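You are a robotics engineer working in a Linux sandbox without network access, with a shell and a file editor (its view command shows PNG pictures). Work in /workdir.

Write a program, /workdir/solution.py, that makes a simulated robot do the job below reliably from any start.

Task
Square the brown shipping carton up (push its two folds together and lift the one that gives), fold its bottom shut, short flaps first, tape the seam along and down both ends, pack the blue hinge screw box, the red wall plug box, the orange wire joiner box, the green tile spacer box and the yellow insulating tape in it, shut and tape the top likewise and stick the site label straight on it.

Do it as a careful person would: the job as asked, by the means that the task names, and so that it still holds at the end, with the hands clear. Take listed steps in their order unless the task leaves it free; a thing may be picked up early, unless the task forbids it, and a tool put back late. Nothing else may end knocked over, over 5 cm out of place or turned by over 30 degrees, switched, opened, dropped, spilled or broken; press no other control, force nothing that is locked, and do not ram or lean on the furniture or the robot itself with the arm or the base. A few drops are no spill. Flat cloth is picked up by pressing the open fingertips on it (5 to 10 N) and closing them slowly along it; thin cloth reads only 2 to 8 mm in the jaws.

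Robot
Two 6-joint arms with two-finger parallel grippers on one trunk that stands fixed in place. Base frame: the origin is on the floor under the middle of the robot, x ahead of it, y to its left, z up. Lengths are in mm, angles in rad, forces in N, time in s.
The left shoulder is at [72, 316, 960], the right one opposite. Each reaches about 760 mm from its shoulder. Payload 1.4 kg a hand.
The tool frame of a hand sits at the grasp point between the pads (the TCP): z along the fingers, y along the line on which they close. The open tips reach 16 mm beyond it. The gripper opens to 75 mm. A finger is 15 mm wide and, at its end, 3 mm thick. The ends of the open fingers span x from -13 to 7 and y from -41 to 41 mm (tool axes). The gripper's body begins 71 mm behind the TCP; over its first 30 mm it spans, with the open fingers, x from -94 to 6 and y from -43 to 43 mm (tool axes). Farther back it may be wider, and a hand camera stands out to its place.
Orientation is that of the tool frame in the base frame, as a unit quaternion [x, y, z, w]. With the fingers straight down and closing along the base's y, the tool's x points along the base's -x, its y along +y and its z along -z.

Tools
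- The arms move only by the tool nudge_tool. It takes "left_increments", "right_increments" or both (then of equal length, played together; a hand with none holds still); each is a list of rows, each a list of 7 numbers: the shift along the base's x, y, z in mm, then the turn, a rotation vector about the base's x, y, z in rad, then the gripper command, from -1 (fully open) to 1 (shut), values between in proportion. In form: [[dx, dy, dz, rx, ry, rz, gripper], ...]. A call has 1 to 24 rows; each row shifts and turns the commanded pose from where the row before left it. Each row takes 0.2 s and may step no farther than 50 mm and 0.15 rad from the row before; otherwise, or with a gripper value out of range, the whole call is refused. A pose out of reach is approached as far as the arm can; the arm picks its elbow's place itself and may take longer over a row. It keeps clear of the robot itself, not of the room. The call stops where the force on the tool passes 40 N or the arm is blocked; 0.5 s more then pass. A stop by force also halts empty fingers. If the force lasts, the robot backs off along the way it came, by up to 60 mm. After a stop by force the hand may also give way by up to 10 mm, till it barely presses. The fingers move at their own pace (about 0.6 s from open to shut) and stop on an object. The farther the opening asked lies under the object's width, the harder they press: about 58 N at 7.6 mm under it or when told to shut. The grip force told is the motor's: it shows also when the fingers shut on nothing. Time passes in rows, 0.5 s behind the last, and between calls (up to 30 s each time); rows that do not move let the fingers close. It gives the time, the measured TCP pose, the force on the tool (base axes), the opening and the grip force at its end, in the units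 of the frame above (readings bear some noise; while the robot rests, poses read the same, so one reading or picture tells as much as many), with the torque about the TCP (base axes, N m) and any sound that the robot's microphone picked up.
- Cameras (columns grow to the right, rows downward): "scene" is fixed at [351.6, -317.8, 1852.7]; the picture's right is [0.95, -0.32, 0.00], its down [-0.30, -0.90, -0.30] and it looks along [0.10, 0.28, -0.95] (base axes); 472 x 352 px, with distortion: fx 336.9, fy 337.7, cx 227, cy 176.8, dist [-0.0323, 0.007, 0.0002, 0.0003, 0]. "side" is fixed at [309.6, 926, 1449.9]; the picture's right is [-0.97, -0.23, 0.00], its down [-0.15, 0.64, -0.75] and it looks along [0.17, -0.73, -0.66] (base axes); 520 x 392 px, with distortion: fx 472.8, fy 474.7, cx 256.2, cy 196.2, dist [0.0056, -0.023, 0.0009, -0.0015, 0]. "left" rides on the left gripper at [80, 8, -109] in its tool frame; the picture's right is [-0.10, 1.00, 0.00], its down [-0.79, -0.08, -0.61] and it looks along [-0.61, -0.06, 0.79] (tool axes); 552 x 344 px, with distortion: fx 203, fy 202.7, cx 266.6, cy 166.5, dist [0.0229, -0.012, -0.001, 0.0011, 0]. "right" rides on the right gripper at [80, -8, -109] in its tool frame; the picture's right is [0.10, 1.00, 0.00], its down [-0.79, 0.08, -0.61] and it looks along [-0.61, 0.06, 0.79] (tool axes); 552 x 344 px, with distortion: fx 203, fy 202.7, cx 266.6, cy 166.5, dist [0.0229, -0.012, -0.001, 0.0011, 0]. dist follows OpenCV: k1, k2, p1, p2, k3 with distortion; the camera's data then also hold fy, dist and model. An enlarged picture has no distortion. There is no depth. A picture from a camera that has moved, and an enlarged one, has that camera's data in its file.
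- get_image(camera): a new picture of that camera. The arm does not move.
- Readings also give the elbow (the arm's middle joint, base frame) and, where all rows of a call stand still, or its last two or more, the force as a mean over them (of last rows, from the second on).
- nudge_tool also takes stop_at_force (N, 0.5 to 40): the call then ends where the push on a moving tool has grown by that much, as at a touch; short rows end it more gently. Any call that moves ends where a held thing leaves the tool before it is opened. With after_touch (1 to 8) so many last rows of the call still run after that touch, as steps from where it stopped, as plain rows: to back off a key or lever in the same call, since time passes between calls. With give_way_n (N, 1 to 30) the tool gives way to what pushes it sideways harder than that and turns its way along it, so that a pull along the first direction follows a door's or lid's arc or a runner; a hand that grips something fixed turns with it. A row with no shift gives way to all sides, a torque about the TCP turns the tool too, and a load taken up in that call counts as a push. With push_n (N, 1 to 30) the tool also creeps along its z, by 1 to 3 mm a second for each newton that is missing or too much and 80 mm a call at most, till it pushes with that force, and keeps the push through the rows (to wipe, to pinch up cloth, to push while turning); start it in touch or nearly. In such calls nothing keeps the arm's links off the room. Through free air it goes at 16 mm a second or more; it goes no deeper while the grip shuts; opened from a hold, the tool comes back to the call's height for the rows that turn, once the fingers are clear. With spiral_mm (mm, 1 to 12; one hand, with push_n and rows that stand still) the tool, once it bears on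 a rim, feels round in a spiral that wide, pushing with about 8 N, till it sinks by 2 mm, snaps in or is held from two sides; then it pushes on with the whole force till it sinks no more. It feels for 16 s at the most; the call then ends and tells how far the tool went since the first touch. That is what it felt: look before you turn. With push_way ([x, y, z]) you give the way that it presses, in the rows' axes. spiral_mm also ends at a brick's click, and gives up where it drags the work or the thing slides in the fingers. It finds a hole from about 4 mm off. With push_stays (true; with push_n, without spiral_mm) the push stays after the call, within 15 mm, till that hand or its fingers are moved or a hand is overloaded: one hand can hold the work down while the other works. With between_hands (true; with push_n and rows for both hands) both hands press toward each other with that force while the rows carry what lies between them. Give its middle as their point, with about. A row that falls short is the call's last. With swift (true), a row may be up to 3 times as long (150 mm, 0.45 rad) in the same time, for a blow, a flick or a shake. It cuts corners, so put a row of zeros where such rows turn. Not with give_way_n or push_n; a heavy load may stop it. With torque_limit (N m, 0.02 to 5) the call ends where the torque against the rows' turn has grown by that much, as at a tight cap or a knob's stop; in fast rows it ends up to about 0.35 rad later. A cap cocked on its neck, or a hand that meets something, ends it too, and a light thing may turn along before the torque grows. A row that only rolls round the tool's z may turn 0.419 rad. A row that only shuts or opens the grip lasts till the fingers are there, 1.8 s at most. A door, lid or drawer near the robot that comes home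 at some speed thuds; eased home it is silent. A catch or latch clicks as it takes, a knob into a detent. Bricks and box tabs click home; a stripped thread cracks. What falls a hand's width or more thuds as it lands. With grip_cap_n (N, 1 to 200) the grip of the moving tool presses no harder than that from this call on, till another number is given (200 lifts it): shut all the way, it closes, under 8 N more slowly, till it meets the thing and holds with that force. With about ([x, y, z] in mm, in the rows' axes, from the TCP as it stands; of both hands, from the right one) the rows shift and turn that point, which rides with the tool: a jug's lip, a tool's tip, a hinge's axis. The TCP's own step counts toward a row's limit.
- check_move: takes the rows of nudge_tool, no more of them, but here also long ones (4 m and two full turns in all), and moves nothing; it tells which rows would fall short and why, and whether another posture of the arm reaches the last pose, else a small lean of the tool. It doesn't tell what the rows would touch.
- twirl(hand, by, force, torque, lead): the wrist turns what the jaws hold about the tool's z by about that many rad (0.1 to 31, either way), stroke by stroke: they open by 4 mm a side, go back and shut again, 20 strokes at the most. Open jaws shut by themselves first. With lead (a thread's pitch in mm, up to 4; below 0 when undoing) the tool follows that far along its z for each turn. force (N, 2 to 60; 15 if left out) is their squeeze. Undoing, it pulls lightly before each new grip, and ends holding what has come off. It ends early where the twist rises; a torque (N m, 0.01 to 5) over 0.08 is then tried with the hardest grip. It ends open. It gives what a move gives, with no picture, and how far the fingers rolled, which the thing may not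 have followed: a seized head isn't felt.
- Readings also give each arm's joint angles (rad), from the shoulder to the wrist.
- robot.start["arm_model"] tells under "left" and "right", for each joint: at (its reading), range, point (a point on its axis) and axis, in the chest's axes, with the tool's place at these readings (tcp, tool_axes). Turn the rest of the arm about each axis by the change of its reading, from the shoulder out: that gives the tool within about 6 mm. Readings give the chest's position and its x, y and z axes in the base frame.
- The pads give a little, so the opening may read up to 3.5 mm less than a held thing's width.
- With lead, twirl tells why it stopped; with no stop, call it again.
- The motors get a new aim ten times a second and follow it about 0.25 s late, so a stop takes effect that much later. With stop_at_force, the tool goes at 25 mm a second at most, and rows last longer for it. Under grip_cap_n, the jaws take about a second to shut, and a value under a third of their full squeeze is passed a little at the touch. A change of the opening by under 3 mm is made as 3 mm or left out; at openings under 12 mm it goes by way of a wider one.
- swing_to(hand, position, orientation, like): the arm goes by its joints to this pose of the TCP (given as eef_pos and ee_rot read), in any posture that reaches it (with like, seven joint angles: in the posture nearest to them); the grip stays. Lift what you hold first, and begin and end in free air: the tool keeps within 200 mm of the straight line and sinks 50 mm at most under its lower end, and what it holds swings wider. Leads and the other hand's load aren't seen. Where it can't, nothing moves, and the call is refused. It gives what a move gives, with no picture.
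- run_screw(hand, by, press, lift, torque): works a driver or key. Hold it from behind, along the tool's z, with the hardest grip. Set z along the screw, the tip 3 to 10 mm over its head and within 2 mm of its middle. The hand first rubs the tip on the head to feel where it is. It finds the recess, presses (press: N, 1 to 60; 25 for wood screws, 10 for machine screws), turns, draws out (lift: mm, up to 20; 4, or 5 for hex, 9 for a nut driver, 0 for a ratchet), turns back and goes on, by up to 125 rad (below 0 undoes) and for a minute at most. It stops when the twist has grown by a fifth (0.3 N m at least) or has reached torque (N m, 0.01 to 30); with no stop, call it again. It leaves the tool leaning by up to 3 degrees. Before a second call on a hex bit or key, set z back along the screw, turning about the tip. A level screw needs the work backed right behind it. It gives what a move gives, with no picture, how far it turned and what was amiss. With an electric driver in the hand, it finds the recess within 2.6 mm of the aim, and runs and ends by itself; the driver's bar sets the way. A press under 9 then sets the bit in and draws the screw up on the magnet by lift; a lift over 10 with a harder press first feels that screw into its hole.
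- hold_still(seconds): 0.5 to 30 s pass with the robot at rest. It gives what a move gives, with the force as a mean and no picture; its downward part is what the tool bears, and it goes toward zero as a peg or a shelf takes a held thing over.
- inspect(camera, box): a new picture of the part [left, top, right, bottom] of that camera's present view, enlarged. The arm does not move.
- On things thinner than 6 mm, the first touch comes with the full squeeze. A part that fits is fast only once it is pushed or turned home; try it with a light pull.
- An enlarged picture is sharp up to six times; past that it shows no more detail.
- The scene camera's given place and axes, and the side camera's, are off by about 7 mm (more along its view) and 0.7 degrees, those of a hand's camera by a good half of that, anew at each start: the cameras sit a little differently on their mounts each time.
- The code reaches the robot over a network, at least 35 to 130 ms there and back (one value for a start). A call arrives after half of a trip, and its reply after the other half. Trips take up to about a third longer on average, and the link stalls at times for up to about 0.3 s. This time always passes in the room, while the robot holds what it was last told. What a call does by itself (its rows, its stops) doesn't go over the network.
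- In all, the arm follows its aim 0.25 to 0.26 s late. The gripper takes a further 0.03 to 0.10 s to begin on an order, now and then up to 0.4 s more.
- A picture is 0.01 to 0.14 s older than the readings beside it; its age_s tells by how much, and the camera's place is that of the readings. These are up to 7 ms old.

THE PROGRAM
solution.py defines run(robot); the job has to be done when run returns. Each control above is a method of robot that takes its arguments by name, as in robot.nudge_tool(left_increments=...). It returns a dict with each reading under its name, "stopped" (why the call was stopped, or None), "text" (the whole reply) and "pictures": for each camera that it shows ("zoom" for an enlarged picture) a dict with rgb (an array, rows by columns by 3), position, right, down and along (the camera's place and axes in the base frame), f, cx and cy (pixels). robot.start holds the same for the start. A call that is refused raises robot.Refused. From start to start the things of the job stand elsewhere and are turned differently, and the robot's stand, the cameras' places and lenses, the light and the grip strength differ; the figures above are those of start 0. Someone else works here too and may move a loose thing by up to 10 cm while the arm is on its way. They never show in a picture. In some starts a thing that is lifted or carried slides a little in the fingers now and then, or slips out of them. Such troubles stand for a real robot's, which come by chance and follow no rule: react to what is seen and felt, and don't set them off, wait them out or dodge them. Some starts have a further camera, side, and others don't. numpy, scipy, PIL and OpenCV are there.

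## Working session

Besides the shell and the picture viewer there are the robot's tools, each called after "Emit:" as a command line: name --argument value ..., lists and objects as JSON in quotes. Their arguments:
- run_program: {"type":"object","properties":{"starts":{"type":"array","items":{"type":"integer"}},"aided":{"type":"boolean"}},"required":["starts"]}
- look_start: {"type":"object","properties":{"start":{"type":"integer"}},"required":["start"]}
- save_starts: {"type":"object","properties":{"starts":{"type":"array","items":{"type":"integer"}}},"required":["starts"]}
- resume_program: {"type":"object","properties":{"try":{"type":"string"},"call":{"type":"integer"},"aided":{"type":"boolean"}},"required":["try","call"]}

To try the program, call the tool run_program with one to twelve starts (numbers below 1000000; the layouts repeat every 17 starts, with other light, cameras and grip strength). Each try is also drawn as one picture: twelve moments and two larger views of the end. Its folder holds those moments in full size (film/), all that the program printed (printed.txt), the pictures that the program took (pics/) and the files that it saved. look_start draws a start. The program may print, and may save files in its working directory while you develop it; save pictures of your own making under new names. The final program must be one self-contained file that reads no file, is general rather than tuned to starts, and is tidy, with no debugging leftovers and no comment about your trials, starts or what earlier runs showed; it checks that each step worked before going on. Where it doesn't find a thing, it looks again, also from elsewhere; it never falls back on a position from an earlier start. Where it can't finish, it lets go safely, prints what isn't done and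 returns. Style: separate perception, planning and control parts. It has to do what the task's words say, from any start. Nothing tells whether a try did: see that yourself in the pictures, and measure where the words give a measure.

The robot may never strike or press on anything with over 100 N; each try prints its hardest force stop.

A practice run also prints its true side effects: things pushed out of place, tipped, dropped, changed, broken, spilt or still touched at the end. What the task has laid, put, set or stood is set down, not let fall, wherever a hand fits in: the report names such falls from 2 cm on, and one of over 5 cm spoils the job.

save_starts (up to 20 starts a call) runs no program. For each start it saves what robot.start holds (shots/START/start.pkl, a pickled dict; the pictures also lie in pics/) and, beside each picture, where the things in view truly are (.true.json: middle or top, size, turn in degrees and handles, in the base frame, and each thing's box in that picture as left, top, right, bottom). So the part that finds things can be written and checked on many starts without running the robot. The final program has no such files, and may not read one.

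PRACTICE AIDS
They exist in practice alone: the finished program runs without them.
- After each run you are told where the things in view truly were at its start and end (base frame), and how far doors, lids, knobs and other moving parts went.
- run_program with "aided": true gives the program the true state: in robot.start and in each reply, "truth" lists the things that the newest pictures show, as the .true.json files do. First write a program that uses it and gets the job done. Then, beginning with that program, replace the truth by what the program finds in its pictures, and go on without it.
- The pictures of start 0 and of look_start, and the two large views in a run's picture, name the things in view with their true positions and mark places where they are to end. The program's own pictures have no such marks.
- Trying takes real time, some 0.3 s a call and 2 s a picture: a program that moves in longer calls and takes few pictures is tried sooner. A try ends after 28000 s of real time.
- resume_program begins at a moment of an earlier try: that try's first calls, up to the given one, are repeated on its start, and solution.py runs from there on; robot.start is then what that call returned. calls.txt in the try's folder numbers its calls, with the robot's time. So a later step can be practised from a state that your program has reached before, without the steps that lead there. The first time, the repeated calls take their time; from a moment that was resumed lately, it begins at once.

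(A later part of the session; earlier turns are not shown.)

```bash
cd /workdir; cat src/g_calib.py src/h_eyes.py src/j_route.py
```

```text
# ======================================================================================
# PERCEPTION: calibration of the cameras and the joints against each other
# ======================================================================================
FINGER_EDGES = (((5.5, 41, 13.5), (5.5, 45.1, -10.2)), ((5.5, 45.1, -10.2), (5.5, 55, -34)),
                ((-6.5, 37.5, 14.8), (-25.6, 37.5, -10.7)))
SCENE_DOUBT = vec(5, 5, 9, 0.008, 0.008, 0.008)
ARM_DOUBT = vec(0.01, 0.012, 0.015, 0.035, 0.025, 0.045, 6, 6, 6, 0.008, 0.008, 0.008, 0.006, 0.006, 0.006)

# One picture by a hand at joints q: marks on the table, and their directions from the camera.
Shot = collections.namedtuple('Shot', 'q marks directions')


def find_mount(hand, views):
    """The hand camera's place in the tool frame, from the outline of the open fingers in its pictures."""
    blend = views[0].seen_from(Pose(2 * TABLE_Z * Z) * MOUNT[hand])
    blend.rgb = np.mean([view.rgb for view in views], 0)
    lines = [(vec(*a) * (1, s, 1), vec(*b) * (1, s, 1)) for a, b in FINGER_EDGES for s in (-1, 1)]

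    def fingers(shift):
        return [Box(Pose((a + b) / 2 + shift + 2 * TABLE_Z * Z, tool_axes(b - a, X)), (0, 0, norm(b - a))) for a, b in lines]

    shift, share = fit_edges([blend], fingers, (0, 0, 0), (3.5, 3.5, 3.5), piece=8)
    return MOUNT[hand].moved(-shift) if share > 0.7 else MOUNT[hand]


def texture(rgb):
    grey = np.log(rgb.mean(-1, dtype=np.float32) + 8)
    return cv2.GaussianBlur(grey, (0, 0), 1.2) - cv2.GaussianBlur(grey, (0, 0), 7)


class Marks:
    """The stains and scratches on the table and on the flat carton, as the scene camera shows them."""
    PATCH = 14

    def __init__(self, views, carton):
        chart = Chart(views, (170, -720), (930, 620), TABLE_Z)
        local = carton.ground.inv() * chart.points
        on_carton = (np.abs(local[..., 0]) < 141) & (np.abs(local[..., 1] + 85) < 211)
        chart.points[on_carton, 2] += np.interp(local[on_carton, 1], (-50, 120), (13, 8))
        chart.paint(views)
        hsv = cv2.cvtColor(cv2.GaussianBlur(chart.rgb, (0, 0), 2), cv2.COLOR_RGB2HSV)
        _, saturation, value = np.median(hsv[300:800, 150:400].reshape(-1, 3), 0)
        dark = cv2.morphologyEx(((hsv[..., 1] > saturation + 60) | (hsv[..., 2] < 0.62 * value)).astype(np.uint8), cv2.MORPH_OPEN, disc(3))
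        pale = cv2.morphologyEx((hsv[..., 1] < 0.45 * saturation).astype(np.uint8), cv2.MORPH_OPEN, disc(12))
        bare = 1 - cv2.dilate(dark | pale, np.ones((45, 45)))
        self.points, self.step, self.texture = chart.points, chart.step, texture(chart.rgb)
        self.spots = cv2.goodFeaturesToTrack(self.texture, 600, 0.004, 12, mask=bare, blockSize=9)[:, 0].astype(int)

    def match(self, view, search):
        """The marks that a hand's picture shows within `search` chart pixels of their places, and where in it."""
        colours, seen = view.sample(self.points)
        seen &= np.linalg.norm(self.points - view.pose.p, axis=-1) < 2.2 * (view.pose.p[2] - TABLE_Z)
        seen = cv2.erode(seen.astype(np.uint8), np.ones((2 * self.PATCH + 1,) * 2), borderValue=0)
        wide, found = np.pad(texture(colours), search), []
        for x, y in self.spots[seen[self.spots[:, 1], self.spots[:, 0]] > 0] - self.PATCH:
            size = 2 * self.PATCH + 1
            likeness = cv2.matchTemplate(wide[y:y + size + 2 * search, x:x + size + 2 * search],
                                         self.texture[y:y + size, x:x + size], cv2.TM_CCOEFF_NORMED)
            _, best, _, (i, j) = cv2.minMaxLoc(likeness)
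            if best > 0.75 and 0 < i < 2 * search and 0 < j < 2 * search:
                peak = [(a - c) / (2 * (a - 2 * b + c) - 1e-9) for a, b, c in (likeness[j, i - 1:i + 2], likeness[j - 1:j + 2, i])]
                mark = self.points[y + self.PATCH, x + self.PATCH]
                found.append((mark, mark + self.step * vec(i - search + peak[0], j - search + peak[1], 0)))
        marks, shown = np.array(found).reshape(-1, 2, 3).transpose(1, 0, 2)
        return marks, view.project(shown)

    def shot(self, view, q):
        """The marks in a hand's picture that agree on one place of its camera; None if they are too few."""
        for search, tolerance in ((32, 2.5), (6, 1.2), (3, 0.8)):
            marks, pixels = self.match(view, search)
            if len(marks) < 10:
                return None
            directions, back = view.normalised(pixels), view.pose.inv()
            found, turn, shift, agree = cv2.solvePnPRansac(marks, directions, np.eye(3), None, log_rot(back.R).reshape(3, 1),
                                                           back.p.reshape(3, 1), True, 300, tolerance / view.K[0, 0])
            if not found or len(agree) < 10:
                return None
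            view = view.seen_from(Pose(shift.ravel(), exp_rot(turn.ravel())).inv())
        return Shot(q, marks[agree.ravel()], directions[agree.ravel()])


def calibrate(scene, mounts, shots):
    """The scene camera's pose and the two arms that best explain the hands' shots, and the misfit in pixels."""
    def models(x):
        shift, turn = np.split(x[:6] * SCENE_DOUBT, 2)
        arms = {}
        for hand, errors in zip(HANDS, x[6:].reshape(2, -1) * ARM_DOUBT):
            zeros, stand_shift, stand_turn, mount_turn = np.split(errors, (6, 9, 12))
            arms[hand] = Arm(hand, zeros, stand_shift, stand_turn, mounts[hand].turned(exp_rot(mount_turn), TIP))
        return Pose(scene.p + shift, exp_rot(turn) @ scene.R), arms

    def misfit(x):
        camera, arms = models(x)
        doubts, gaps = [x], []
        for hand, arm in arms.items():
            tools = [arm.tool(shot.q) for shot in shots[hand]]
            doubts.append(np.mean([tool.p - ideal_arm(hand, shot.q)[2].p for tool, shot in zip(tools, shots[hand])], 0) / 3)
            for tool, shot in zip(tools, shots[hand]):
                rays = (shot.marks - scene.p) @ scene.R @ camera.R.T
                seen = (tool * arm.mount).inv() * (camera.p + rays * (shot.marks[:, 2:] - camera.p[2]) / rays[:, 2:])
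                gap = 200 * (seen[:, :2] / seen[:, 2:] - shot.directions).ravel()
                gaps.append(gap / (1 + gap ** 2 / 4) ** 0.25 * min(1, math.sqrt(20 / len(shot.marks))))
        return np.concatenate(doubts + gaps)

    best = least_squares(misfit, np.zeros(6 + 2 * len(ARM_DOUBT)), diff_step=1e-4, max_nfev=25)
    return (*models(best.x), float(np.sqrt(np.mean(best.fun[len(best.x) + 6:] ** 2))))


# ======================================================================================
# PERCEPTION: taking pictures
# ======================================================================================
class Eyes:
    """Takes pictures and finds the things in them. `body` tells where the arms are."""

    def __init__(self, robot, body):
        self.robot, self.body = robot, body
        self.lenses = {camera: View(robot.start['pictures'][camera]) for camera in ('scene', *HANDS)}
        self.scene = self.lenses['scene'].pose

    def place(self, camera):
        return self.scene if camera == 'scene' else self.body.read(camera) * self.body.model[camera].mount

    def picture(self, camera, points=None):
        """A camera's whole picture, or the part of it that holds the points, enlarged."""
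        pose = self.place(camera)
        if points is None:
            return View(self.robot.get_image(camera=camera)['pictures'][camera], pose)
        box = self.lenses[camera].seen_from(pose).window(points)
        return View(self.robot.inspect(camera=camera, box=box)['pictures']['zoom'], pose)

    def survey(self):
        """The scene camera's picture, then enlarged parts of it that cover the work."""
        tiles = [corners((340, 430, 0)) + (x, y, TABLE_Z) for x in (350, 650) for y in (400, -400, 0)]
        return [self.picture('scene', points) for points in [None] + tiles]

    def chart(self, camera, centre, reach, z=TABLE_Z):
        """A new chart of the surroundings of a point."""
        around = corners((2 * reach, 2 * reach, 0)) + (*centre[:2], z)
        view = self.picture(camera, around if camera == 'scene' else None)
        return Chart([view], around[0, :2], around[-1, :2], z, step=1.0)

    def hidden(self):
        """Balls round what of the robot may hide a thing from the scene camera."""
        return np.vstack([self.body.balls(hand) for hand in HANDS])

    def carton(self, guesses):
        """The carton in the likeliest of the states that it may be in."""
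        points = np.vstack([box.corners() for guess in guesses for box in guess.boxes()])
        views = [self.picture('scene', np.vstack([points + 25, points - 25]))]
        fits = [fit_carton(views, guess, self.hidden(), 24) for guess in guesses]
        carton, share = max(fits, key=lambda fit: fit[1])
        require(share > 0.5, 'the carton is not to be made out')
        return carton


# ======================================================================================
# PLANNING: clearance and free routes
# ======================================================================================
LEVER = vec(520, 520, 420, 280, 200, 90)  # mm that the hand moves, at most, for 1 rad of each joint
ROUTE_LOW, ROUTE_HIGH = vec(-1.4, -1, 0.45, -1.44, 0.3, -1.96), vec(1.4, 1.5, 2.7, 1.44, 2.84, 1.96)


class Obstacles:
    """Many boxes, measured against in one go."""

    def __init__(self, boxes):
        self.R = np.array([box.pose.R for box in boxes])
        self.p = np.array([box.pose.p for box in boxes])[:, None]
        self.half = np.array([box.half for box in boxes])[:, None]

    def clearance(self, balls):
        d = np.abs((balls[:, :3] - self.p) @ self.R) - self.half
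        return float((np.sqrt((np.maximum(d, 0) ** 2).sum(-1)) + np.minimum(d.max(-1), 0) - balls[:, 3]).min())


def gap_between(a, b):
    return float((cdist(a[:, :3], b[:, :3]) - a[:, 3:] - b[:, 3]).min())


class Space:
    """What one arm, with the given outline of its hand, has to keep clear of."""

    def __init__(self, arm, outline, boxes, other_arm=None):
        self.arm, self.outline, self.other_arm = arm, outline, other_arm
        self.obstacles = Obstacles(list(boxes) + TRUNK + [TABLE])

    def clearance(self, q):
        balls = self.arm.balls(q, self.outline)
        room = self.obstacles.clearance(balls)
        return room if self.other_arm is None else min(room, gap_between(balls, self.other_arm))

    def ease(self, pose, enough):
        """The clearance at a tool pose, up to `enough`, less a penalty where a joint is near its end."""
        q = self.arm.joints(pose)
        strain = max(0.0, 0.1 - joint_margin(q))
        return -100 * strain - 50 if strain > 0.1 else min(self.clearance(q), enough) - 100 * strain

    def route(self, start, goal, wanted=25.0):
        """Joint waypoints from start to goal; near a tight end the route only has to gain room."""
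        ends = [(q, self.clearance(q)) for q in (start, goal)]
        rng = np.random.default_rng(1)

        def length(a, b):
            return norm((a - b) * LEVER)

        def reach(a, b):
            """The share of the straight way from a to b that is free."""
            t, last, whole = 0.0, 0.0, max(length(a, b), 1e-6)
            while last < 1:
                q = a + t * (b - a)
                spare = self.clearance(q) - min([wanted] + [c - 2 + 0.05 * length(q, end) for end, c in ends])
                if spare < 0:
                    break
                t, last = min(1.0, t + max(8.0, 0.6 * spare) / whole), t
            return last

        def grow(tree, target):
            """Extends the tree's nearest branch toward the target; True when it gets there."""
            branch = tree[int(np.argmin(np.linalg.norm((np.array([b[-1] for b in tree]) - target) * LEVER, axis=1)))]
            share = reach(branch[-1], target)
            if share > 0:
                tree.append(branch + [branch[-1] + (share if share == 1 else 0.8 * share) * (target - branch[-1])])
            return share == 1

        def shortened(path):
            for _ in range(60):
                i, j = sorted(rng.integers(0, len(path) - 1, 2))
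                whole = rng.random() < 0.5
                a, b = (path[i], path[j + 1]) if whole else (path[k] + rng.random() * (path[k + 1] - path[k]) for k in (i, j))
                if i < j and reach(a, b) == 1:
                    path = path[:i + 1] + ([] if whole else [a, b]) + path[j + 1:]
            return path

        if reach(start, goal) == 1:
            return [goal]
        trees = [[[start]], [[goal]]]
        for turn in range(3000):
            own, other = trees[turn % 2], trees[1 - turn % 2]
            centre = own[rng.integers(len(own))][-1] if rng.random() < 0.6 else start + rng.random() * (goal - start)
            target = centre + rng.normal(size=6) * rng.uniform(20, 130) / LEVER.clip(250)
            grow(own, np.clip(target, ROUTE_LOW, ROUTE_HIGH))
            if grow(other, own[-1][-1]):
                return shortened(trees[0][-1] + trees[1][-1][-2::-1])[1:]
        raise Trouble('no free way for the %s arm' % self.arm.hand)

    def poses(self, start, goal):
        """The route as tool poses, about a row apart."""
        poses = []
        for q in self.route(start, goal):
            a, b = self.arm.tool(start), self.arm.tool(q)
            n = math.ceil(max(norm(a.p - b.p) / 36, a.angle_to(b) / 7, np.abs(q - start).max() / 0.14, 1))
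            poses += [self.arm.tool(start + (q - start) * (i + 1) / n) for i in range(n)]
            start = q
        return poses

    def way_up(self, pose, rise):
        """Tool poses that lead up out of a narrow place, each as free as a small sidestep can make it."""
        rng, path = np.random.default_rng(2), [pose]
        while path[-1].p[2] < pose.p[2] + rise:
            above = path[-1].moved(12 * Z)
            steps = np.vstack([np.zeros(6), rng.normal(size=(50, 6)) * (2.5, 2.5, 0, 0.025, 0.025, 0.01)])
            trials = [(above.turned(exp_rot(step[3:]), above.p).moved(step[:3]), norm(step / (1, 1, 1, 0.01, 0.01, 0.01))) for step in steps]
            path.append(max(trials, key=lambda trial: self.ease(trial[0], 14) - 0.15 * trial[1])[0])
        return path
```

```bash
cd /workdir; cat src/k_poses.py src/m_arms.py src/n_work.py
```

```text
# ======================================================================================
# PLANNING: hand poses for the work on the carton (K is the carton's frame)
# ======================================================================================
SITE = vec(440, -15)  # where the carton stands while it is closed and packed: within both hands' reach
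PARKED = vec(-1.45, -0.15, 1.75, 1.45, 1.57, 0)
READY = vec(-0.75, -0.1, 1.55, 1.2, 1.57, 0)
CALIBRATION_JOINTS = ((0.0, 0.3, 1.5, 1.2, 1.57, 0),)
CORNER = vec(5, 0, 16)  # the shut fingertips' corner on the camera's side
END_FLAP = {'left': LEFT, 'right': RIGHT}


def touch(frame, point, axes, force=(0, 0, 0), tip=TIP):
    """The tool pose that has `tip` at a point and pushes there with a force; all three are given in the frame."""
    return (frame * Pose(vec(*point) - axes @ tip, axes)).pushing(frame.R @ force, frame * point)


def flap_axes(flap, angle):
    """A flap's direction from its crease, and the normal of its outer face."""
    return cos(angle) * Z + sin(angle) * INWARD[flap], sin(angle) * Z - cos(angle) * INWARD[flap]


def on_flap(flap, angle, out, gap=0.0, y=0.0):
    """The point `out` from a flap's crease and `gap` off its middle layer."""
    crease = LONG_HINGE * Z - HALF_W * INWARD[flap] if flap in (NEAR, FAR) else SHORT_HINGE * Z - HALF_L * INWARD[flap]
    way, normal = flap_axes(flap, angle)
    return crease + out * way + gap * normal + y * Y


def flat_site(room):
    """Where to square the flat carton up: near the site, clear of the other things, and as little moved as can be."""
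    now, others = room.carton, Obstacles(room.boxes(without=('carton',)))
    rim = [(x, y, 12) for x, y in ((-137, -290), (137, -290), (137, 120), (-137, 120))]
    outline = np.vstack([beads(a, b, 4, 15) for a, b in zip(rim, rim[1:] + rim[:1])])

    def cost(carton):
        room_left = min(others.clearance(placed(outline, now.ground.blend(carton.ground, t))) + 15 * (1 - t) for t in (0.5, 1))
        return 6 * max(0, 10 - room_left) + abs(carton.x - 485) + 0.3 * abs(carton.y - SITE[1]) + 3 * abs(carton.yaw)

    best = min((now.but(x=x, y=y, yaw=yaw) for x in range(445, 500, 10) for y in range(-45, 130, 10) for yaw in (-8, -4, 0, 4, 8)), key=cost)
    return now if cost(now) < cost(best) + 35 else best


def on_flat_carton(carton, hand, height, force=(0, 0, 0)):
    """A fingertip on one of the flat carton's two upper panels."""
    spot = vec(0, 50, 10) if hand == 'left' else vec(0, -180, 13)
    return touch(carton.ground, spot + height * Z, heading(72, -25 * SIDE[hand]), force)


def wedge(carton, x, z, force=(0, 0, 0)):
    """The left fingertips, pointing in between the flat carton's two layers of flaps."""
    return touch(carton.ground, (x, -25, z), tool_axes((1, 0, -1.1), Y), force)


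def at_right_fold(carton, y, z, force=(0, 0, 0), lean=0.2):
    return touch(carton.ground, (-30, y, z), tool_axes((0.1, lean, -1), -X), force)


def raising_wall(carton, angle, force=(0, 0, 0)):
    """The right fingertips behind the right wall, which has been raised by that angle."""
    y, z = -120 + min(angle, 90) / 15 - 155 * cos(angle) - 6 * sin(angle), 155 * sin(angle) - 2
    return at_right_fold(carton, y, z, force, lean=0.2 + min(angle, 100) / 180)


def on_top_flap(K, bend, slant):
    """The left hand's grip on the lying carton's topmost flap, which it bends up by that angle."""
    grip = Pose(on_flap(FAR, 0, FLAP - 14, y=15), tool_axes((0, -sin(slant), -cos(slant)), -Y))
    return K * grip.turned(rot(Y, bend), on_flap(FAR, 0, 0))


def tipping_up(carton, slant):
    """The left hand's way that lifts the lying carton by its topmost flap and stands it on the site."""
    K, edge, path = carton.pose, vec(-FLANK, 0, -carton.depth), []
    for angle, lift, bend in ((0, 15, 22), (15, 15, 22), (30, 15, 22), (45, 15, 22), (60, 15, 22), (68, 0, 15), (78, 0, 8), (90, 0, 0)):
        t = min(1, angle / 60)
        R = rot(Z, (1 - t) * carton.yaw) @ rot(Y, angle - 90)
        foot = (1 - t) * (K * edge) + t * vec(SITE[0] - FLANK, SITE[1], 0)
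        hand = on_top_flap(Pose(vec(*foot[:2], TABLE_Z + lift) - R @ edge, R), bend, slant)
        path.append(hand.pushing(0.8 * Z, hand.p))
    return path


def on_standing_flap(carton, hand):
    """A grip from above on the upright short flap at a hand's end."""
    return carton.pose * Pose(on_flap(END_FLAP[hand], 0, FLAP - 14), heading(70, carton.shear))


def on_end_wall(K, hand, x, z, gap=0.0, press=0.0, lift=0.0):
    """A nearly level fingertip, which does not slip, on the wall at a hand's end."""
    s = SIDE[hand]
    return touch(K, (x, s * (END + gap), z), heading(8, -68 * s, -90 * s), (0, -s * press, lift), vec(-3, 0, 16))


def on_short_flap(K, hand, angle, out, gap=2.0, force=(0, 0, 0)):
    inward, lean = INWARD[END_FLAP[hand]], np.interp(angle, (0, 90, 135), (50, 25, 10))
    return touch(K, on_flap(END_FLAP[hand], angle, out, gap), tool_axes(sin(lean) * inward - cos(lean) * Z + 0.2 * X, -inward), force)


def folding_short_flap(K, hand, angle, stop_height):
    """One hand folds its short flap to an angle while the other keeps the carton from sliding away."""
    flap, push = END_FLAP[hand], min(4 * angle / 13, 4 + (angle - 13) / 35)
    ahead, down = push * cos(angle) * (1 if angle < 90 else 0.3), push * sin(angle)
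    return {hand: on_short_flap(K, hand, angle, 72 - angle / 13, 4, ahead * INWARD[flap] - down * Z),
            OTHER[hand]: on_short_flap(K, OTHER[hand], 0, stop_height, 2, -max(0, ahead - 1.5 * sin(angle)) * INWARD[flap])}


def bridging(K, height, press=0.0):
    """The right hand laid over both short flaps, to hold them down with its fingertips and its back edge."""
    point = vec(-47, 60, SHORT_HINGE + CARD / 2 + height)
    axes = rot(Z, 15) @ rot(Y, -10) @ heading(48, 90, 180)
    return touch(K, point, axes, -press / 2 * Z, vec(-13, 0, 16)).pushing(-press / 2 * Z, K * (point - 100 * Y))


def on_far_flap_end(K, angle, bending=False):
    """The left hand's pinch on the end of the far flap; bending it, the hand pushes nearly straight down."""
    way, normal = flap_axes(FAR, angle)
    across = 6.4 * min(1, 0.3 + angle / 10)
    force = -across * normal - min(9, across * cos(angle) / max(sin(angle), 0.01)) * way if bending else 0 * Z
    return touch(K, on_flap(FAR, angle, 55, y=HALF_L - 35), tool_axes(-sin(65) * Y - cos(65) * way, -way), force, vec(0, 0, 16))


def on_far_flap(K, angle, gap=3.0, press=0.0):
    return touch(K, on_flap(FAR, angle, 62, gap, -30), heading(55, 70, 90), -press * Z, CORNER)


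def on_near_flap(K, angle, gap=3.0, press=0.0):
    point = on_flap(NEAR, angle, 72 - angle / 15, gap, angle / 3 - 5)
    return touch(K, point, heading(35, -45), -press * flap_axes(NEAR, angle)[1], CORNER)


PALM_OPENING = 60


def palm(K, x, y, azimuth, height=0.0, force=(0, 0, 0)):
    """The flat of the left hand's lower finger on the closed flaps."""
    tip = vec(-3, -PALM_OPENING / 2 - 3, 16)
    pose = touch(K, (x, y, TOP + height), heading(19, azimuth, 90), tip=tip)
    return pose.pushing(K.R @ force, pose * (tip - 15 * Z))


# ======================================================================================
# PLANNING: the tape gun and the label
# ======================================================================================
GUN_GRIP = vec(-29, 0, -3)                                # where on its handle the gun is taken
HANGING_GUN = Pose((39.8, -1.4, 23.2), rot(Y, -18))       # how it comes to hang in the tool frame
LABEL_GRIP = -40.0


def gun_grip(gun):
    return gun * Pose(GUN_GRIP, heading(90))


def hoisting_gun(gun):
    """The right hand's way that lifts the lightly held handle, so that the gun swings down to hang from it."""
    steps = ((3, 34, 90), (10, 94, 85), (16, 164, 75), (25, 224, 65), (50, 294, 55), (90, 304, 30), (130, 314, 2))
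    return [gun * Pose(GUN_GRIP + (ahead, 5, up), heading(pitch)) for ahead, up, pitch in steps]


def lowering_gun(home, held, angle, height=0.0, borne=1.8):
    """The right hand's pose that has the gun standing on its toe at an angle; less and less, as it swings back."""
    pivot = vec(-42, 0, 0)
    point = home.turned(rot(home.R[:, 1], angle), home * GUN_TOE) * pivot + height * Z
    steep = 68 - deg(math.atan2(held.R[0, 0], held.R[2, 0]))
    axes = heading(90 + (steep - 90) * angle / 68, home.yaw)
    return Pose(point - axes @ (held * pivot), axes).pushing(borne * Z, point)


def rolling(K, held, y, z, lean, force=(0, 0, 0), azimuth=0.0):
    """The right hand's pose that has the gun's roller over the seam at y, z, its handle leaning to the right."""
    gun = touch(K, (0, y, z), rot(Z, azimuth) @ rot(X, lean) @ rot(Y, 90), force, ROLLER)
    tool = gun * held.inv()
    return Pose(tool.p, tool.R, gun.loads)


def label_place(K):
    return K * level_pose(-41, 0, TOP, 90)


def on_label_end(label, x, z, azimuth, pitch=18.0, back=0.0):
    """The right hand's pinch on the label's free end."""
    return touch(label, (x, 0, z), heading(pitch, azimuth, 90), tip=vec(-3, 0, 16 + back))


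def on_label(label, x, y, z, press=0.0):
    return touch(label, (x, y, z), heading(50, -140), -press * Z)


# ======================================================================================
# PLANNING: packing
# ======================================================================================
SLOTS = dict(zip(GOODS, ((-37, -62), (37, -62), (37, 36), (-37, 36), (0, 0))))
FLOOR = 2 * CARD - TOP  # height of the carton's floor in its frame
SPARE = 10              # by how much the fingers open to let go

# grip: the tool in the thing's frame; pick and place: tool poses
Packing = collections.namedtuple('Packing', 'ease grip pick place')


def goods_balls(goods):
    length, width, height = goods.size
    if goods.round:
        return np.column_stack([ring((0, 0, 0), (length - height) / 2)[::3], np.full(11, height / 2)])
    ends = corners(vec(length, width, height) - 8)
    return np.vstack([beads(a, b, 4, 15) for a, b in zip(ends[:4], ends[4:])])


def grips(goods):
    """Ways to hold a thing across its width, from above."""
    height = goods.size[2]
    for tilt, along in itertools.product(range(-10, 31, 5), (0,) if goods.round else (-22, -11, 0, 11, 22)):
        yield abs(tilt) / 15 + abs(along) / 22, Pose((along, 0, max(height / 2 - 6, 20 - height / 2 + 13 * sin(abs(tilt)))), heading(90 - tilt, 180))


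def leaning(pose, goods, lean):
    """A thing that is tipped sideways on its lower edge."""
    return (pose * Pose(R=rot(X, lean))).moved(goods.size[1] / 2 * sin(abs(lean)) * Z)


def plan_packing(arm, room, goods, slot):
    """The grip that suits both taking a thing from where it lies and setting it down at the slot."""
    boxes, lying, width = room.boxes(without=(goods,)), room.goods[goods], goods.size[1]
    picking, placing = Space(arm, hand_balls(min(75, width + 20)), boxes), Space(arm, hand_balls(width + SPARE), boxes)
    turns = range(0, 360, 20) if goods.round else (0, 180)
    plans = []
    for strain, grip in grips(goods):
        places = [(leaning(slot, goods, lean) * grip, lean) for lean in (0, -6, 6, -12, 12)]
        place_ease, place = max(((placing.ease(pose, 7) - abs(lean) / 8, pose) for pose, lean in places), key=lambda p: p[0])
        if place_ease > -4:
            picks = [(lying * Pose(R=rot(Z, turn) @ rot(X, lean)) * grip, lean) for turn in turns for lean in (0, -12, 12, -24, 24)]
            pick_ease, pick = max(((min(picking.ease(pose, 7), picking.ease(pose.backed(45), 7)) - abs(lean) / 6, pose)
                                   for pose, lean in picks), key=lambda p: p[0])
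            plans.append(Packing(pick_ease + place_ease - strain, grip, pick, place))
    require(plans, 'no way to set the %s down' % goods.name)
    return max(plans, key=lambda plan: plan.ease)


def slot_pose(room, goods):
    x, y = SLOTS[goods]
    under = GOODS[2].size[2] if goods.round else 0
    return room.carton.pose * level_pose(x, y, FLOOR + under + goods.size[2] / 2, 90)


# ======================================================================================
# CONTROL: moving the arms
# ======================================================================================
# What a hand carries, in its tool frame.
Load = collections.namedtuple('Load', 'balls weight centre')


class Arms:
    """Turns paths of true tool poses into calls of nudge_tool, and the robot's readings into true poses."""

    def __init__(self, robot):
        self.robot, self.reply, self.moves = robot, robot.start, 0
        self.model = {hand: Arm(hand) for hand in HANDS}
        self.load = dict.fromkeys(HANDS)
        self.sent = {hand: self.reported(hand) for hand in HANDS}  # the aim that the robot has
        self.goal = {hand: self.read(hand) for hand in HANDS}      # the true pose that this aim is meant to give
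        self.opening = {hand: self.width(hand) for hand in HANDS}

    def reported(self, hand):
        return Pose(self.reply[hand + '_eef_pos'], Rotation.from_quat(self.reply[hand + '_ee_rot']).as_matrix())

    def joints(self, hand):
        return np.delete(np.array(self.reply[hand + '_joint angles'], float), 2)

    def read(self, hand):
        return self.model[hand].tool(self.joints(hand))

    def tip(self, hand):
        return self.read(hand) * TIP

    def width(self, hand):
        return self.reply[hand + '_grip_width']

    def outline(self, hand):
        fingers = hand_balls(round(self.width(hand)))
        return np.vstack([fingers, self.load[hand].balls]) if self.load[hand] else fingers

    def balls(self, hand):
        return self.model[hand].balls(self.joints(hand), self.outline(hand))

    def aim_for(self, hand, pose):
        load = self.load[hand]
        return self.model[hand].command(pose.pushing(load.weight * Z, pose * load.centre) if load else pose)

    def play(self, aims, loose=False, **options):
        """Sends one aim per row for each hand. With `loose`, the fingers may lose touch with what is between them."""
        first, count = 0, max(len(path) for path in aims.values())
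        while first < count:
            last, rows = min(first + 24, count), {}
            for hand, path in aims.items():
                rows[hand + '_increments'] = []
                for aim in path[first:last]:
                    shift, turn = aim.p - self.sent[hand].p, log_rot(aim.R @ self.sent[hand].R.T)
                    grip = 1 - 2 * self.opening[hand] / 75
                    rows[hand + '_increments'].append([round(float(v), 5) for v in (*shift, *turn, max(-1, grip))])
                    self.sent[hand] = aim
            self.reply = self.robot.nudge_tool(**rows, **options)
            self.moves += 1
            why = self.reply['stopped'] or ('out of reach' if 'hand out of reach' in self.reply['text'] else None)
            if why:
                for hand in aims:
                    if self.reply['stopped'] or hand + ' hand out of reach' in self.reply['text']:
                        self.sent[hand] = self.reported(hand)
                row = re.search(r'in row (\d+)', self.reply['text'])
                if not (loose and row and 'left the tool' in why):
                    self.goal.update({hand: self.read(hand) for hand in aims})
                    raise Trouble('the move was stopped: ' + why)
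                rest = {hand: path[min(first + int(row.group(1)), count - 1):] for hand, path in aims.items()}
                return self.play(self.in_rows(rest, 30, 7), loose, **options)
            first = last

    def in_rows(self, aims, step, turn):
        """Straight lines through the aims, cut into rows; the hands reach their aims together."""
        rows, at = {hand: [] for hand in aims}, {hand: self.sent[hand] for hand in aims}
        for leg in range(max(len(path) for path in aims.values())):
            to = {hand: path[min(leg, len(path) - 1)] for hand, path in aims.items()}
            n = max(1, math.ceil(max(max(norm(to[h].p - at[h].p) / step, at[h].angle_to(to[h]) / turn) for h in aims)))
            for hand in aims:
                rows[hand] += [at[hand].blend(to[hand], (i + 1) / n) for i in range(n)]
            at = to
        return rows

    def move(self, goals, step=30.0, turn=7.0, **options):
        """Takes each hand in `goals` to its pose, or through its list of poses, by `step` mm and `turn` degrees a row."""
        goals = {hand: path if isinstance(path, list) else [path] for hand, path in goals.items()}
        self.goal.update({hand: path[-1] for hand, path in goals.items()})
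        aims = {hand: [self.aim_for(hand, pose) for pose in path] for hand, path in goals.items()}
        self.play(self.in_rows(aims, step, turn), **options)

    def go(self, hand, goal, **options):
        self.move({hand: goal}, **options)

    def shift(self, hand, by, **options):
        self.go(hand, self.goal[hand].moved(by), **options)

    def settle(self, hand, pose, within=1.0):
        """Takes up what the joints' friction leaves between the hand and a pose that it has been sent to."""
        for _ in range(3):
            if norm(pose.p - self.read(hand).p) > within:
                self.shift(hand, pose.p - self.read(hand).p)

    def grip(self, openings, cap=None, rows=1):
        """Opens or shuts the fingers to these openings in mm; `cap` limits their squeeze from now on."""
        if cap or any(self.opening[hand] != opening for hand, opening in openings.items()):
            self.opening.update(openings)
            self.play({hand: [self.sent[hand]] * rows for hand in openings}, loose=True, **({'grip_cap_n': cap} if cap else {}))


# ======================================================================================
# CONTROL: what all steps share
# ======================================================================================
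class Work:
    """The robot at its table: its arms, its eyes, and what it knows of the things."""

    def __init__(self, robot):
        self.arms, self.room = Arms(robot), Room()
        self.eyes = Eyes(robot, self.arms)
        self.guesses, self.carton_seen_at = [], None
        self.gun_held = self.gun_home = None

    def space(self, hand, boxes=None):
        boxes = self.room.boxes() if boxes is None else boxes
        return Space(self.arms.model[hand], self.arms.outline(hand), boxes, self.arms.balls(OTHER[hand]))

    def travel(self, hand, goal, boxes=None):
        """Takes a hand to a pose, or its arm to joint angles, round all that is in the way."""
        start, end = self.arms.joints(hand), self.arms.model[hand].joints(goal) if isinstance(goal, Pose) else goal
        require(joint_margin(end) > -0.05, 'the %s hand does not reach there' % hand)
        if np.abs(end - start).max() > 0.03 or isinstance(goal, Pose):
            self.arms.go(hand, self.space(hand, boxes).poses(start, end), step=48, turn=8.4)

    def stand_back(self, posture=READY):
        """Takes the empty hands out of the work, the higher one first."""
        for hand in sorted(HANDS, key=lambda hand: -self.arms.read(hand).p[2]):
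            if not self.arms.load[hand]:
                self.travel(hand, posture)

    def expect(self, *cartons):
        """Notes the states that the carton may be in next; the first is the one aimed at."""
        self.guesses = list(cartons) + [self.room.carton]

    def suppose(self, carton):
        """Plans from now on round the carton in that state."""
        self.room.carton = carton

    def carton(self, stand_back=True):
        """The carton as it is now; looked at anew if the arms have moved since."""
        if self.carton_seen_at != self.arms.moves:
            if stand_back:
                self.stand_back()
            self.room.carton = self.eyes.carton(self.guesses or [self.room.carton])
            self.guesses, self.carton_seen_at = [], self.arms.moves
        return self.room.carton
```

```bash
cd /workdir; sed -n 1,260p src/p_steps.py
```

```text
# ======================================================================================
# CONTROL: finding the things
# ======================================================================================
UNKNOWN_ROOM = [Box(Pose((500, 0, 780)), (700, 1400, 90)), Box(Pose((810, 0, 900)), (400, 1400, 400))]
WELL_SEEN = 3.5  # misfit in mm up to which a sighting is trusted


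def find_flat_carton(views):
    carton, share = fit_carton(views, guess_flat_carton(Chart(views, (170, -450), (750, 400), TABLE_Z + 13)), None, 10)
    require(share > 0.6, 'the flat carton is not to be found')
    return carton


def look_round(w):
    """Surveys the table from above, then from both hands, and calibrates the arms and cameras on what they share."""
    arms, eyes, room = w.arms, w.eyes, w.room
    arms.grip(dict.fromkeys(HANDS, 75))
    for hand in HANDS:
        w.travel(hand, PARKED, UNKNOWN_ROOM)
    survey = eyes.survey()
    marks, pictures, mounts, shots = Marks(survey, find_flat_carton(survey)), {}, {}, {}
    for hand in HANDS:
        pictures[hand] = []
        for q in CALIBRATION_JOINTS:
            w.travel(hand, vec(*q), UNKNOWN_ROOM)
            pictures[hand].append((eyes.picture(hand), arms.joints(hand)))
        w.travel(hand, PARKED, UNKNOWN_ROOM)
        mounts[hand] = find_mount(hand, [view for view, _ in pictures[hand]])
        shots[hand] = [shot for shot in itertools.starmap(marks.shot, pictures[hand]) if shot]
        require(shots[hand], 'the %s hand camera shows nothing to calibrate on' % hand)
    eyes.scene, arms.model, _ = calibrate(eyes.scene, mounts, shots)
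    survey = [view.seen_from(eyes.scene) for view in survey]
    close = {hand: [view.seen_from(arms.model[hand].tool(q) * arms.model[hand].mount) for view, q in pictures[hand]] for hand in HANDS}

    def anywhere(finder, hand, low, high, z=TABLE_Z):
        found = finder(Chart(survey, low, high, z))
        for view in close[hand]:
            if found.misfit > WELL_SEEN:
                found = best_of([found, finder(Chart([view], low, high, z))])
        return found.pose if found.misfit < 3 * WELL_SEEN else None

    room.carton, w.carton_seen_at = find_flat_carton(survey), arms.moves
    room.board = find_board(Chart(survey, (400, -600), (1100, 500), TABLE_Z, step=2.5)).pose
    room.gun = anywhere(find_gun, 'right', (150, -700), (800, -50))
    room.feeder = anywhere(find_label, 'right', (150, -750), (750, -200), LABEL_Z)
    sightings = {goods: anywhere(functools.partial(find_goods, goods=goods), 'left', (150, 0), (850, 650)) for goods in GOODS}
    room.goods = {goods: pose for goods, pose in sightings.items() if pose}


def things_found(w):
    return w.room.carton and w.room.gun and w.room.feeder


# ======================================================================================
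# CONTROL: squaring the carton up and turning it
# ======================================================================================
def slide_flat_carton(w):
    arms, carton = w.arms, w.carton()
    target = flat_site(w.room)
    arms.grip(dict.fromkeys(HANDS, 0))
    for hand in HANDS:
        w.travel(hand, on_flat_carton(carton, hand, 25))
    w.expect(target)
    arms.move({hand: on_flat_carton(carton, hand, 0, -7 * Z) for hand in HANDS}, step=10)
    drag = {hand: target.ground.R.T @ unit(on_flat_carton(target, hand, 0).p - on_flat_carton(carton, hand, 0).p) for hand in HANDS}
    arms.move({hand: on_flat_carton(target, hand, 0, 3 * drag[hand] - 7 * Z) for hand in HANDS}, step=10)
    arms.move({hand: [on_flat_carton(target, hand, 0, -3 * Z), on_flat_carton(target, hand, 30)] for hand in HANDS}, step=12)
    w.suppose(target)


def flat_carton_placed(w):
    return w.carton().shear != FLAT or flat_site(w.room) == w.room.carton


def pin_lower_layer(w, carton):
    """Slips the left fingertips in between the two layers of flaps and presses the lower one on the table."""
    arms, ground = w.arms, carton.ground.inv()
    for rise in (5.0, 6.5, 3.8, 8.0):
        arms.go('left', [wedge(carton, -148, 12), wedge(carton, -148, 0, -2.5 * Z)], step=5)
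        table = (ground * arms.tip('left'))[2]
        entry = wedge(carton, -148, table + rise)
        arms.go('left', entry)
        arms.settle('left', entry, 0.7)
        arms.shift('left', 26 * carton.ground.R[:, 0], step=4)
        x = (ground * arms.tip('left'))[0]
        arms.go('left', wedge(carton, x, table + CARD, vec(1, 0, -8)), step=5)
        x, _, z = ground * arms.tip('left')
        if x > -131 and 0 < z - table < 7:
            return
        arms.go('left', [wedge(carton, x, z + 1), wedge(carton, -150, z + 1)], step=10)
    raise Trouble('the fingertips do not get in between the layers of the flat carton')


def square_up(w):
    """Holds the lower layer, pushes the right fold toward the left one and lifts it, well past square, so that it stays."""
    arms, carton = w.arms, w.carton()
    start = carton.shear - FLAT
    arms.grip(dict.fromkeys(HANDS, 0))
    w.expect(*(carton.but(shear=shear) for shear in (0, -45)))
    if start < 10:
        w.travel('right', at_right_fold(carton, -220, 35))
        w.travel('left', wedge(carton, -150, 25))
        arms.go('right', at_right_fold(carton, -220, 13, -6 * Z), step=6)
        pin_lower_layer(w, carton)
        arms.go('right', [at_right_fold(carton, y, z) for y, z in ((-220, 40), (-301, 40), (-301, 10))])
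        arms.go('right', [at_right_fold(carton, -300, 0, -Z), at_right_fold(carton, -290, 1, 3 * Y)], step=5)
    else:
        w.travel('left', wedge(carton, -118, 22))
        arms.go('left', wedge(carton, -118, CARD, vec(1, 0, -8)), step=6)
        w.travel('right', raising_wall(carton, start).moved(-25 * Y))
    angles = [angle for angle in (8, 15, 25, 40, 55, 70, 90, 105, 120, 130, 140) if angle > start]
    arms.go('right', [raising_wall(carton, angle, vec(0, 2, 1) if angle < 100 else Y) for angle in angles], step=12)
    arms.go('right', [raising_wall(carton, angle) for angle in (125, 110, 90, 75)], step=15)
    arms.move({'right': raising_wall(carton, 75).moved(vec(0, -40, 30)), 'left': [wedge(carton, -122, 14), wedge(carton, -165, 22)]})
    w.suppose(carton.but(shear=0))


def squared(w):
    return not w.carton().lying or abs(w.carton().shear) < 15


def stand_up(w):
    """Lifts the lying carton by its topmost flap, so that it comes to stand with its open end up."""
    arms, carton = w.arms, w.carton()
    K, standing = carton.pose, carton.but(x=SITE[0], y=SITE[1], yaw=0, lying=False, shear=0)
    slant = max(range(25, 61, 5), key=lambda slant: min(0.08, arms.model['left'].margin(tipping_up(carton, slant))) - abs(slant - 40) / 2000)
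    grip = on_top_flap(K, 22, slant)
    astride = Pose(on_top_flap(K, 0, slant).p + 5 * Z, grip.R)
    arms.grip({'left': 50})
    w.travel('left', astride.moved(50 * K.R[:, 2] + 10 * Z))
    w.expect(standing, standing.but(shear=14, yaw=-4))
    arms.go('left', astride, step=15)
    arms.opening['left'] = 0
    arms.go('left', grip, step=5, grip_cap_n=20)
    require(arms.width('left') > 0.8, 'the topmost flap is not between the fingers')
    arms.go('left', tipping_up(carton, slant), step=14, turn=4.5)
    w.suppose(standing)
    arms.grip({'left': 30})
    arms.go('left', arms.goal['left'].turned(rot(Y, -10), arms.goal['left'].p).moved(vec(-5, 10, 45)))


def standing(w):
    return not w.carton().lying


def carry_by_short_flaps(w, carton, target):
    arms, away = w.arms, vec(-15, 0, 48)
    arms.grip(dict.fromkeys(HANDS, 40))
    for hand in HANDS:
        w.travel(hand, on_standing_flap(carton, hand).moved(away))
    arms.move({hand: on_standing_flap(carton, hand) for hand in HANDS}, step=15)
    arms.grip(dict.fromkeys(HANDS, 0), cap=25, rows=4)
    require(min(map(arms.width, HANDS)) > 0.8, 'a short flap is not between the fingers')
    arms.move({hand: [on_standing_flap(at, hand).moved(up * Z) for at, up in ((carton, 8), (target, 8), (target, 0))] for hand in HANDS},
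              step=8, turn=3.5)
    arms.grip(dict.fromkeys(HANDS, 30))
    arms.move({hand: on_standing_flap(target, hand).moved(away) for hand in HANDS})


def take_by_end_walls(w, K, x, z, press):
    w.arms.grip(dict.fromkeys(HANDS, 0))
    for hand in HANDS:
        w.travel(hand, on_end_wall(K, hand, x, z, gap=30))
    w.arms.move({hand: [on_end_wall(K, hand, x, z, gap=3), on_end_wall(K, hand, x, z, press=press)] for hand in HANDS}, step=11)


def put_on_site(w):
    """Moves the standing carton to where both hands reach all of it, and sets it square."""
    carton = w.carton()
    target = carton.but(x=SITE[0], y=SITE[1], yaw=0, shear=0)
    w.expect(target)
    if max(carton.upper) < 15:
        carry_by_short_flaps(w, carton, target)
    else:
        take_by_end_walls(w, carton.pose, 0, 15, 6)
        w.arms.move({hand: [on_end_wall(target.pose, hand, 0, 15, press=6), on_end_wall(target.pose, hand, 0, 15, gap=30)] for hand in HANDS},
                    step=8)
    w.suppose(target)


def on_site(w):
    carton = w.carton()
    strict = max(carton.upper) < 15
    return norm(SITE - carton[:2]) < (15 if strict else 30) and abs(carton.yaw) < (4 if strict else 7) and (abs(carton.shear) < 3 or not strict)


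def swing_over(w):
    """Lifts the carton by two points near one side, so that it swings over, and lays it down with its open end near."""
    carton = w.carton()
    K, x, z = carton.pose, -58, -11
    lying = Carton(min(485, w.room.board.p[0] - 120) if w.room.board else 485, SITE[1], 0, True, carton.shear, UP, FOLDED)
    take_by_end_walls(w, K, x, z, 5)
    w.expect(lying)
    start, end = K * vec(x, 0, z), vec(lying.x + z, lying.y, TABLE_Z + FLANK - x)
    top = TABLE_Z + math.hypot(FLANK - x, carton.depth + z) + 12
    way = (((start[0] + 10, start[1], (start[2] + top) / 2, carton.yaw), 0.6), ((start[0] + 40, start[1], top, carton.yaw), 0.6),
           ((end[0] - 25, end[1], top, 0), 0.6), ((*end, 0), -0.5))
    for place, lift in way:
        w.arms.move({hand: on_end_wall(level_pose(*place), hand, 0, 0, press=5, lift=lift) for hand in HANDS}, step=10)
    w.arms.move({hand: on_end_wall(level_pose(*end, 0), hand, 0, 0, gap=35) for hand in HANDS}, step=12)
    w.suppose(lying)


def swung_over(w):
    return w.carton().lower == FOLDED


# ======================================================================================
# CONTROL: folding the flaps
# ======================================================================================
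SHORT_FLAP_REST, LONG_FLAP_REST = 66, 53  # where the flaps spring back to


def fold_short_flap(w, hand):
    """Folds a short flap well past level, so that it springs back only part of the way."""
    arms, carton, other = w.arms, w.carton(), OTHER[hand]
    K, flap = carton.pose, END_FLAP[hand]
    start, stop_height = max(0, carton.upper[flap]), 25 if carton.upper[END_FLAP[other]] < 15 else -8
    arms.grip(dict.fromkeys(HANDS, 0))
    w.travel(hand, on_short_flap(K, hand, start, 72, 25))
    w.travel(other, on_short_flap(K, other, 0, stop_height, 25))
    w.expect(carton.with_flaps({flap: SHORT_FLAP_REST}), carton.with_flaps({flap: 35}))
    arms.move({hand: on_short_flap(K, hand, start, 72, 4), other: on_short_flap(K, other, 0, stop_height)}, step=10)
    way = [folding_short_flap(K, hand, angle, stop_height) for angle in (6, 13, 25, 40, 55, 70, 85, 100, 113, 126) if angle > start]
    arms.move({h: [poses[h] for poses in way] for h in HANDS}, step=12)
    arms.move({hand: [on_short_flap(K, hand, angle, 62, gap) for angle, gap in ((110, 10), (90, 10), (70, 10), (55, 25))],
               other: on_short_flap(K, other, 0, stop_height, 25)}, step=20)
    w.suppose(w.guesses[0])


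def short_flap_folded(w, hand):
    return w.carton().upper[END_FLAP[hand]] > 55


def fold_long_flaps(w):
    """The right hand keeps the short flaps down while the left one folds the far flap on to them; then the near flap."""
    arms, carton = w.arms, w.carton()
    K, shut = carton.pose, carton.but(upper=(LONG_FLAP_REST, LONG_FLAP_REST, 84, 84))
    start = max(0, carton.upper[FAR])
    if start < 40:
        arms.grip({'left': 34, 'right': 0})
        w.travel('right', bridging(K, 55))
        w.travel('left', on_far_flap_end(K, start).backed(55))
        w.expect(shut, shut.with_flaps({NEAR: 0}), shut.with_flaps({NEAR: 0, FAR: 25}))
        arms.move({'right': bridging(K, 2, 6), 'left': on_far_flap_end(K, start)}, step=14)
        arms.grip({'left': 0}, cap=25, rows=5)
        require(arms.width('left') > 0.8, 'the far flap is not between the fingers')
        arms.go('left', [on_far_flap_end(K, angle, True) for angle in (3, 10, 18, 26, 34, 38) if angle > start], step=12, turn=4.5)
        arms.go('right', [bridging(K, 50).moved(-10 * Y), bridging(K, 60).moved(-110 * Y)])
        arms.go('left', [on_far_flap_end(K, angle, True) for angle in (48, 58, 66)], step=12, turn=4.5)
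        w.suppose(shut.with_flaps({NEAR: carton.upper[NEAR], FAR: 66}))
        w.travel('right', on_far_flap(K, 66, 25))
        arms.go('right', on_far_flap(K, 66, press=6), step=8)
        arms.opening['left'] = 16
        arms.go('left', [on_far_flap_end(K, 66)] * 3, loose=True)
        arms.go('left', on_far_flap_end(K, 66).backed(65), step=15, loose=True)
    else:
        arms.grip({'right': 0})
```

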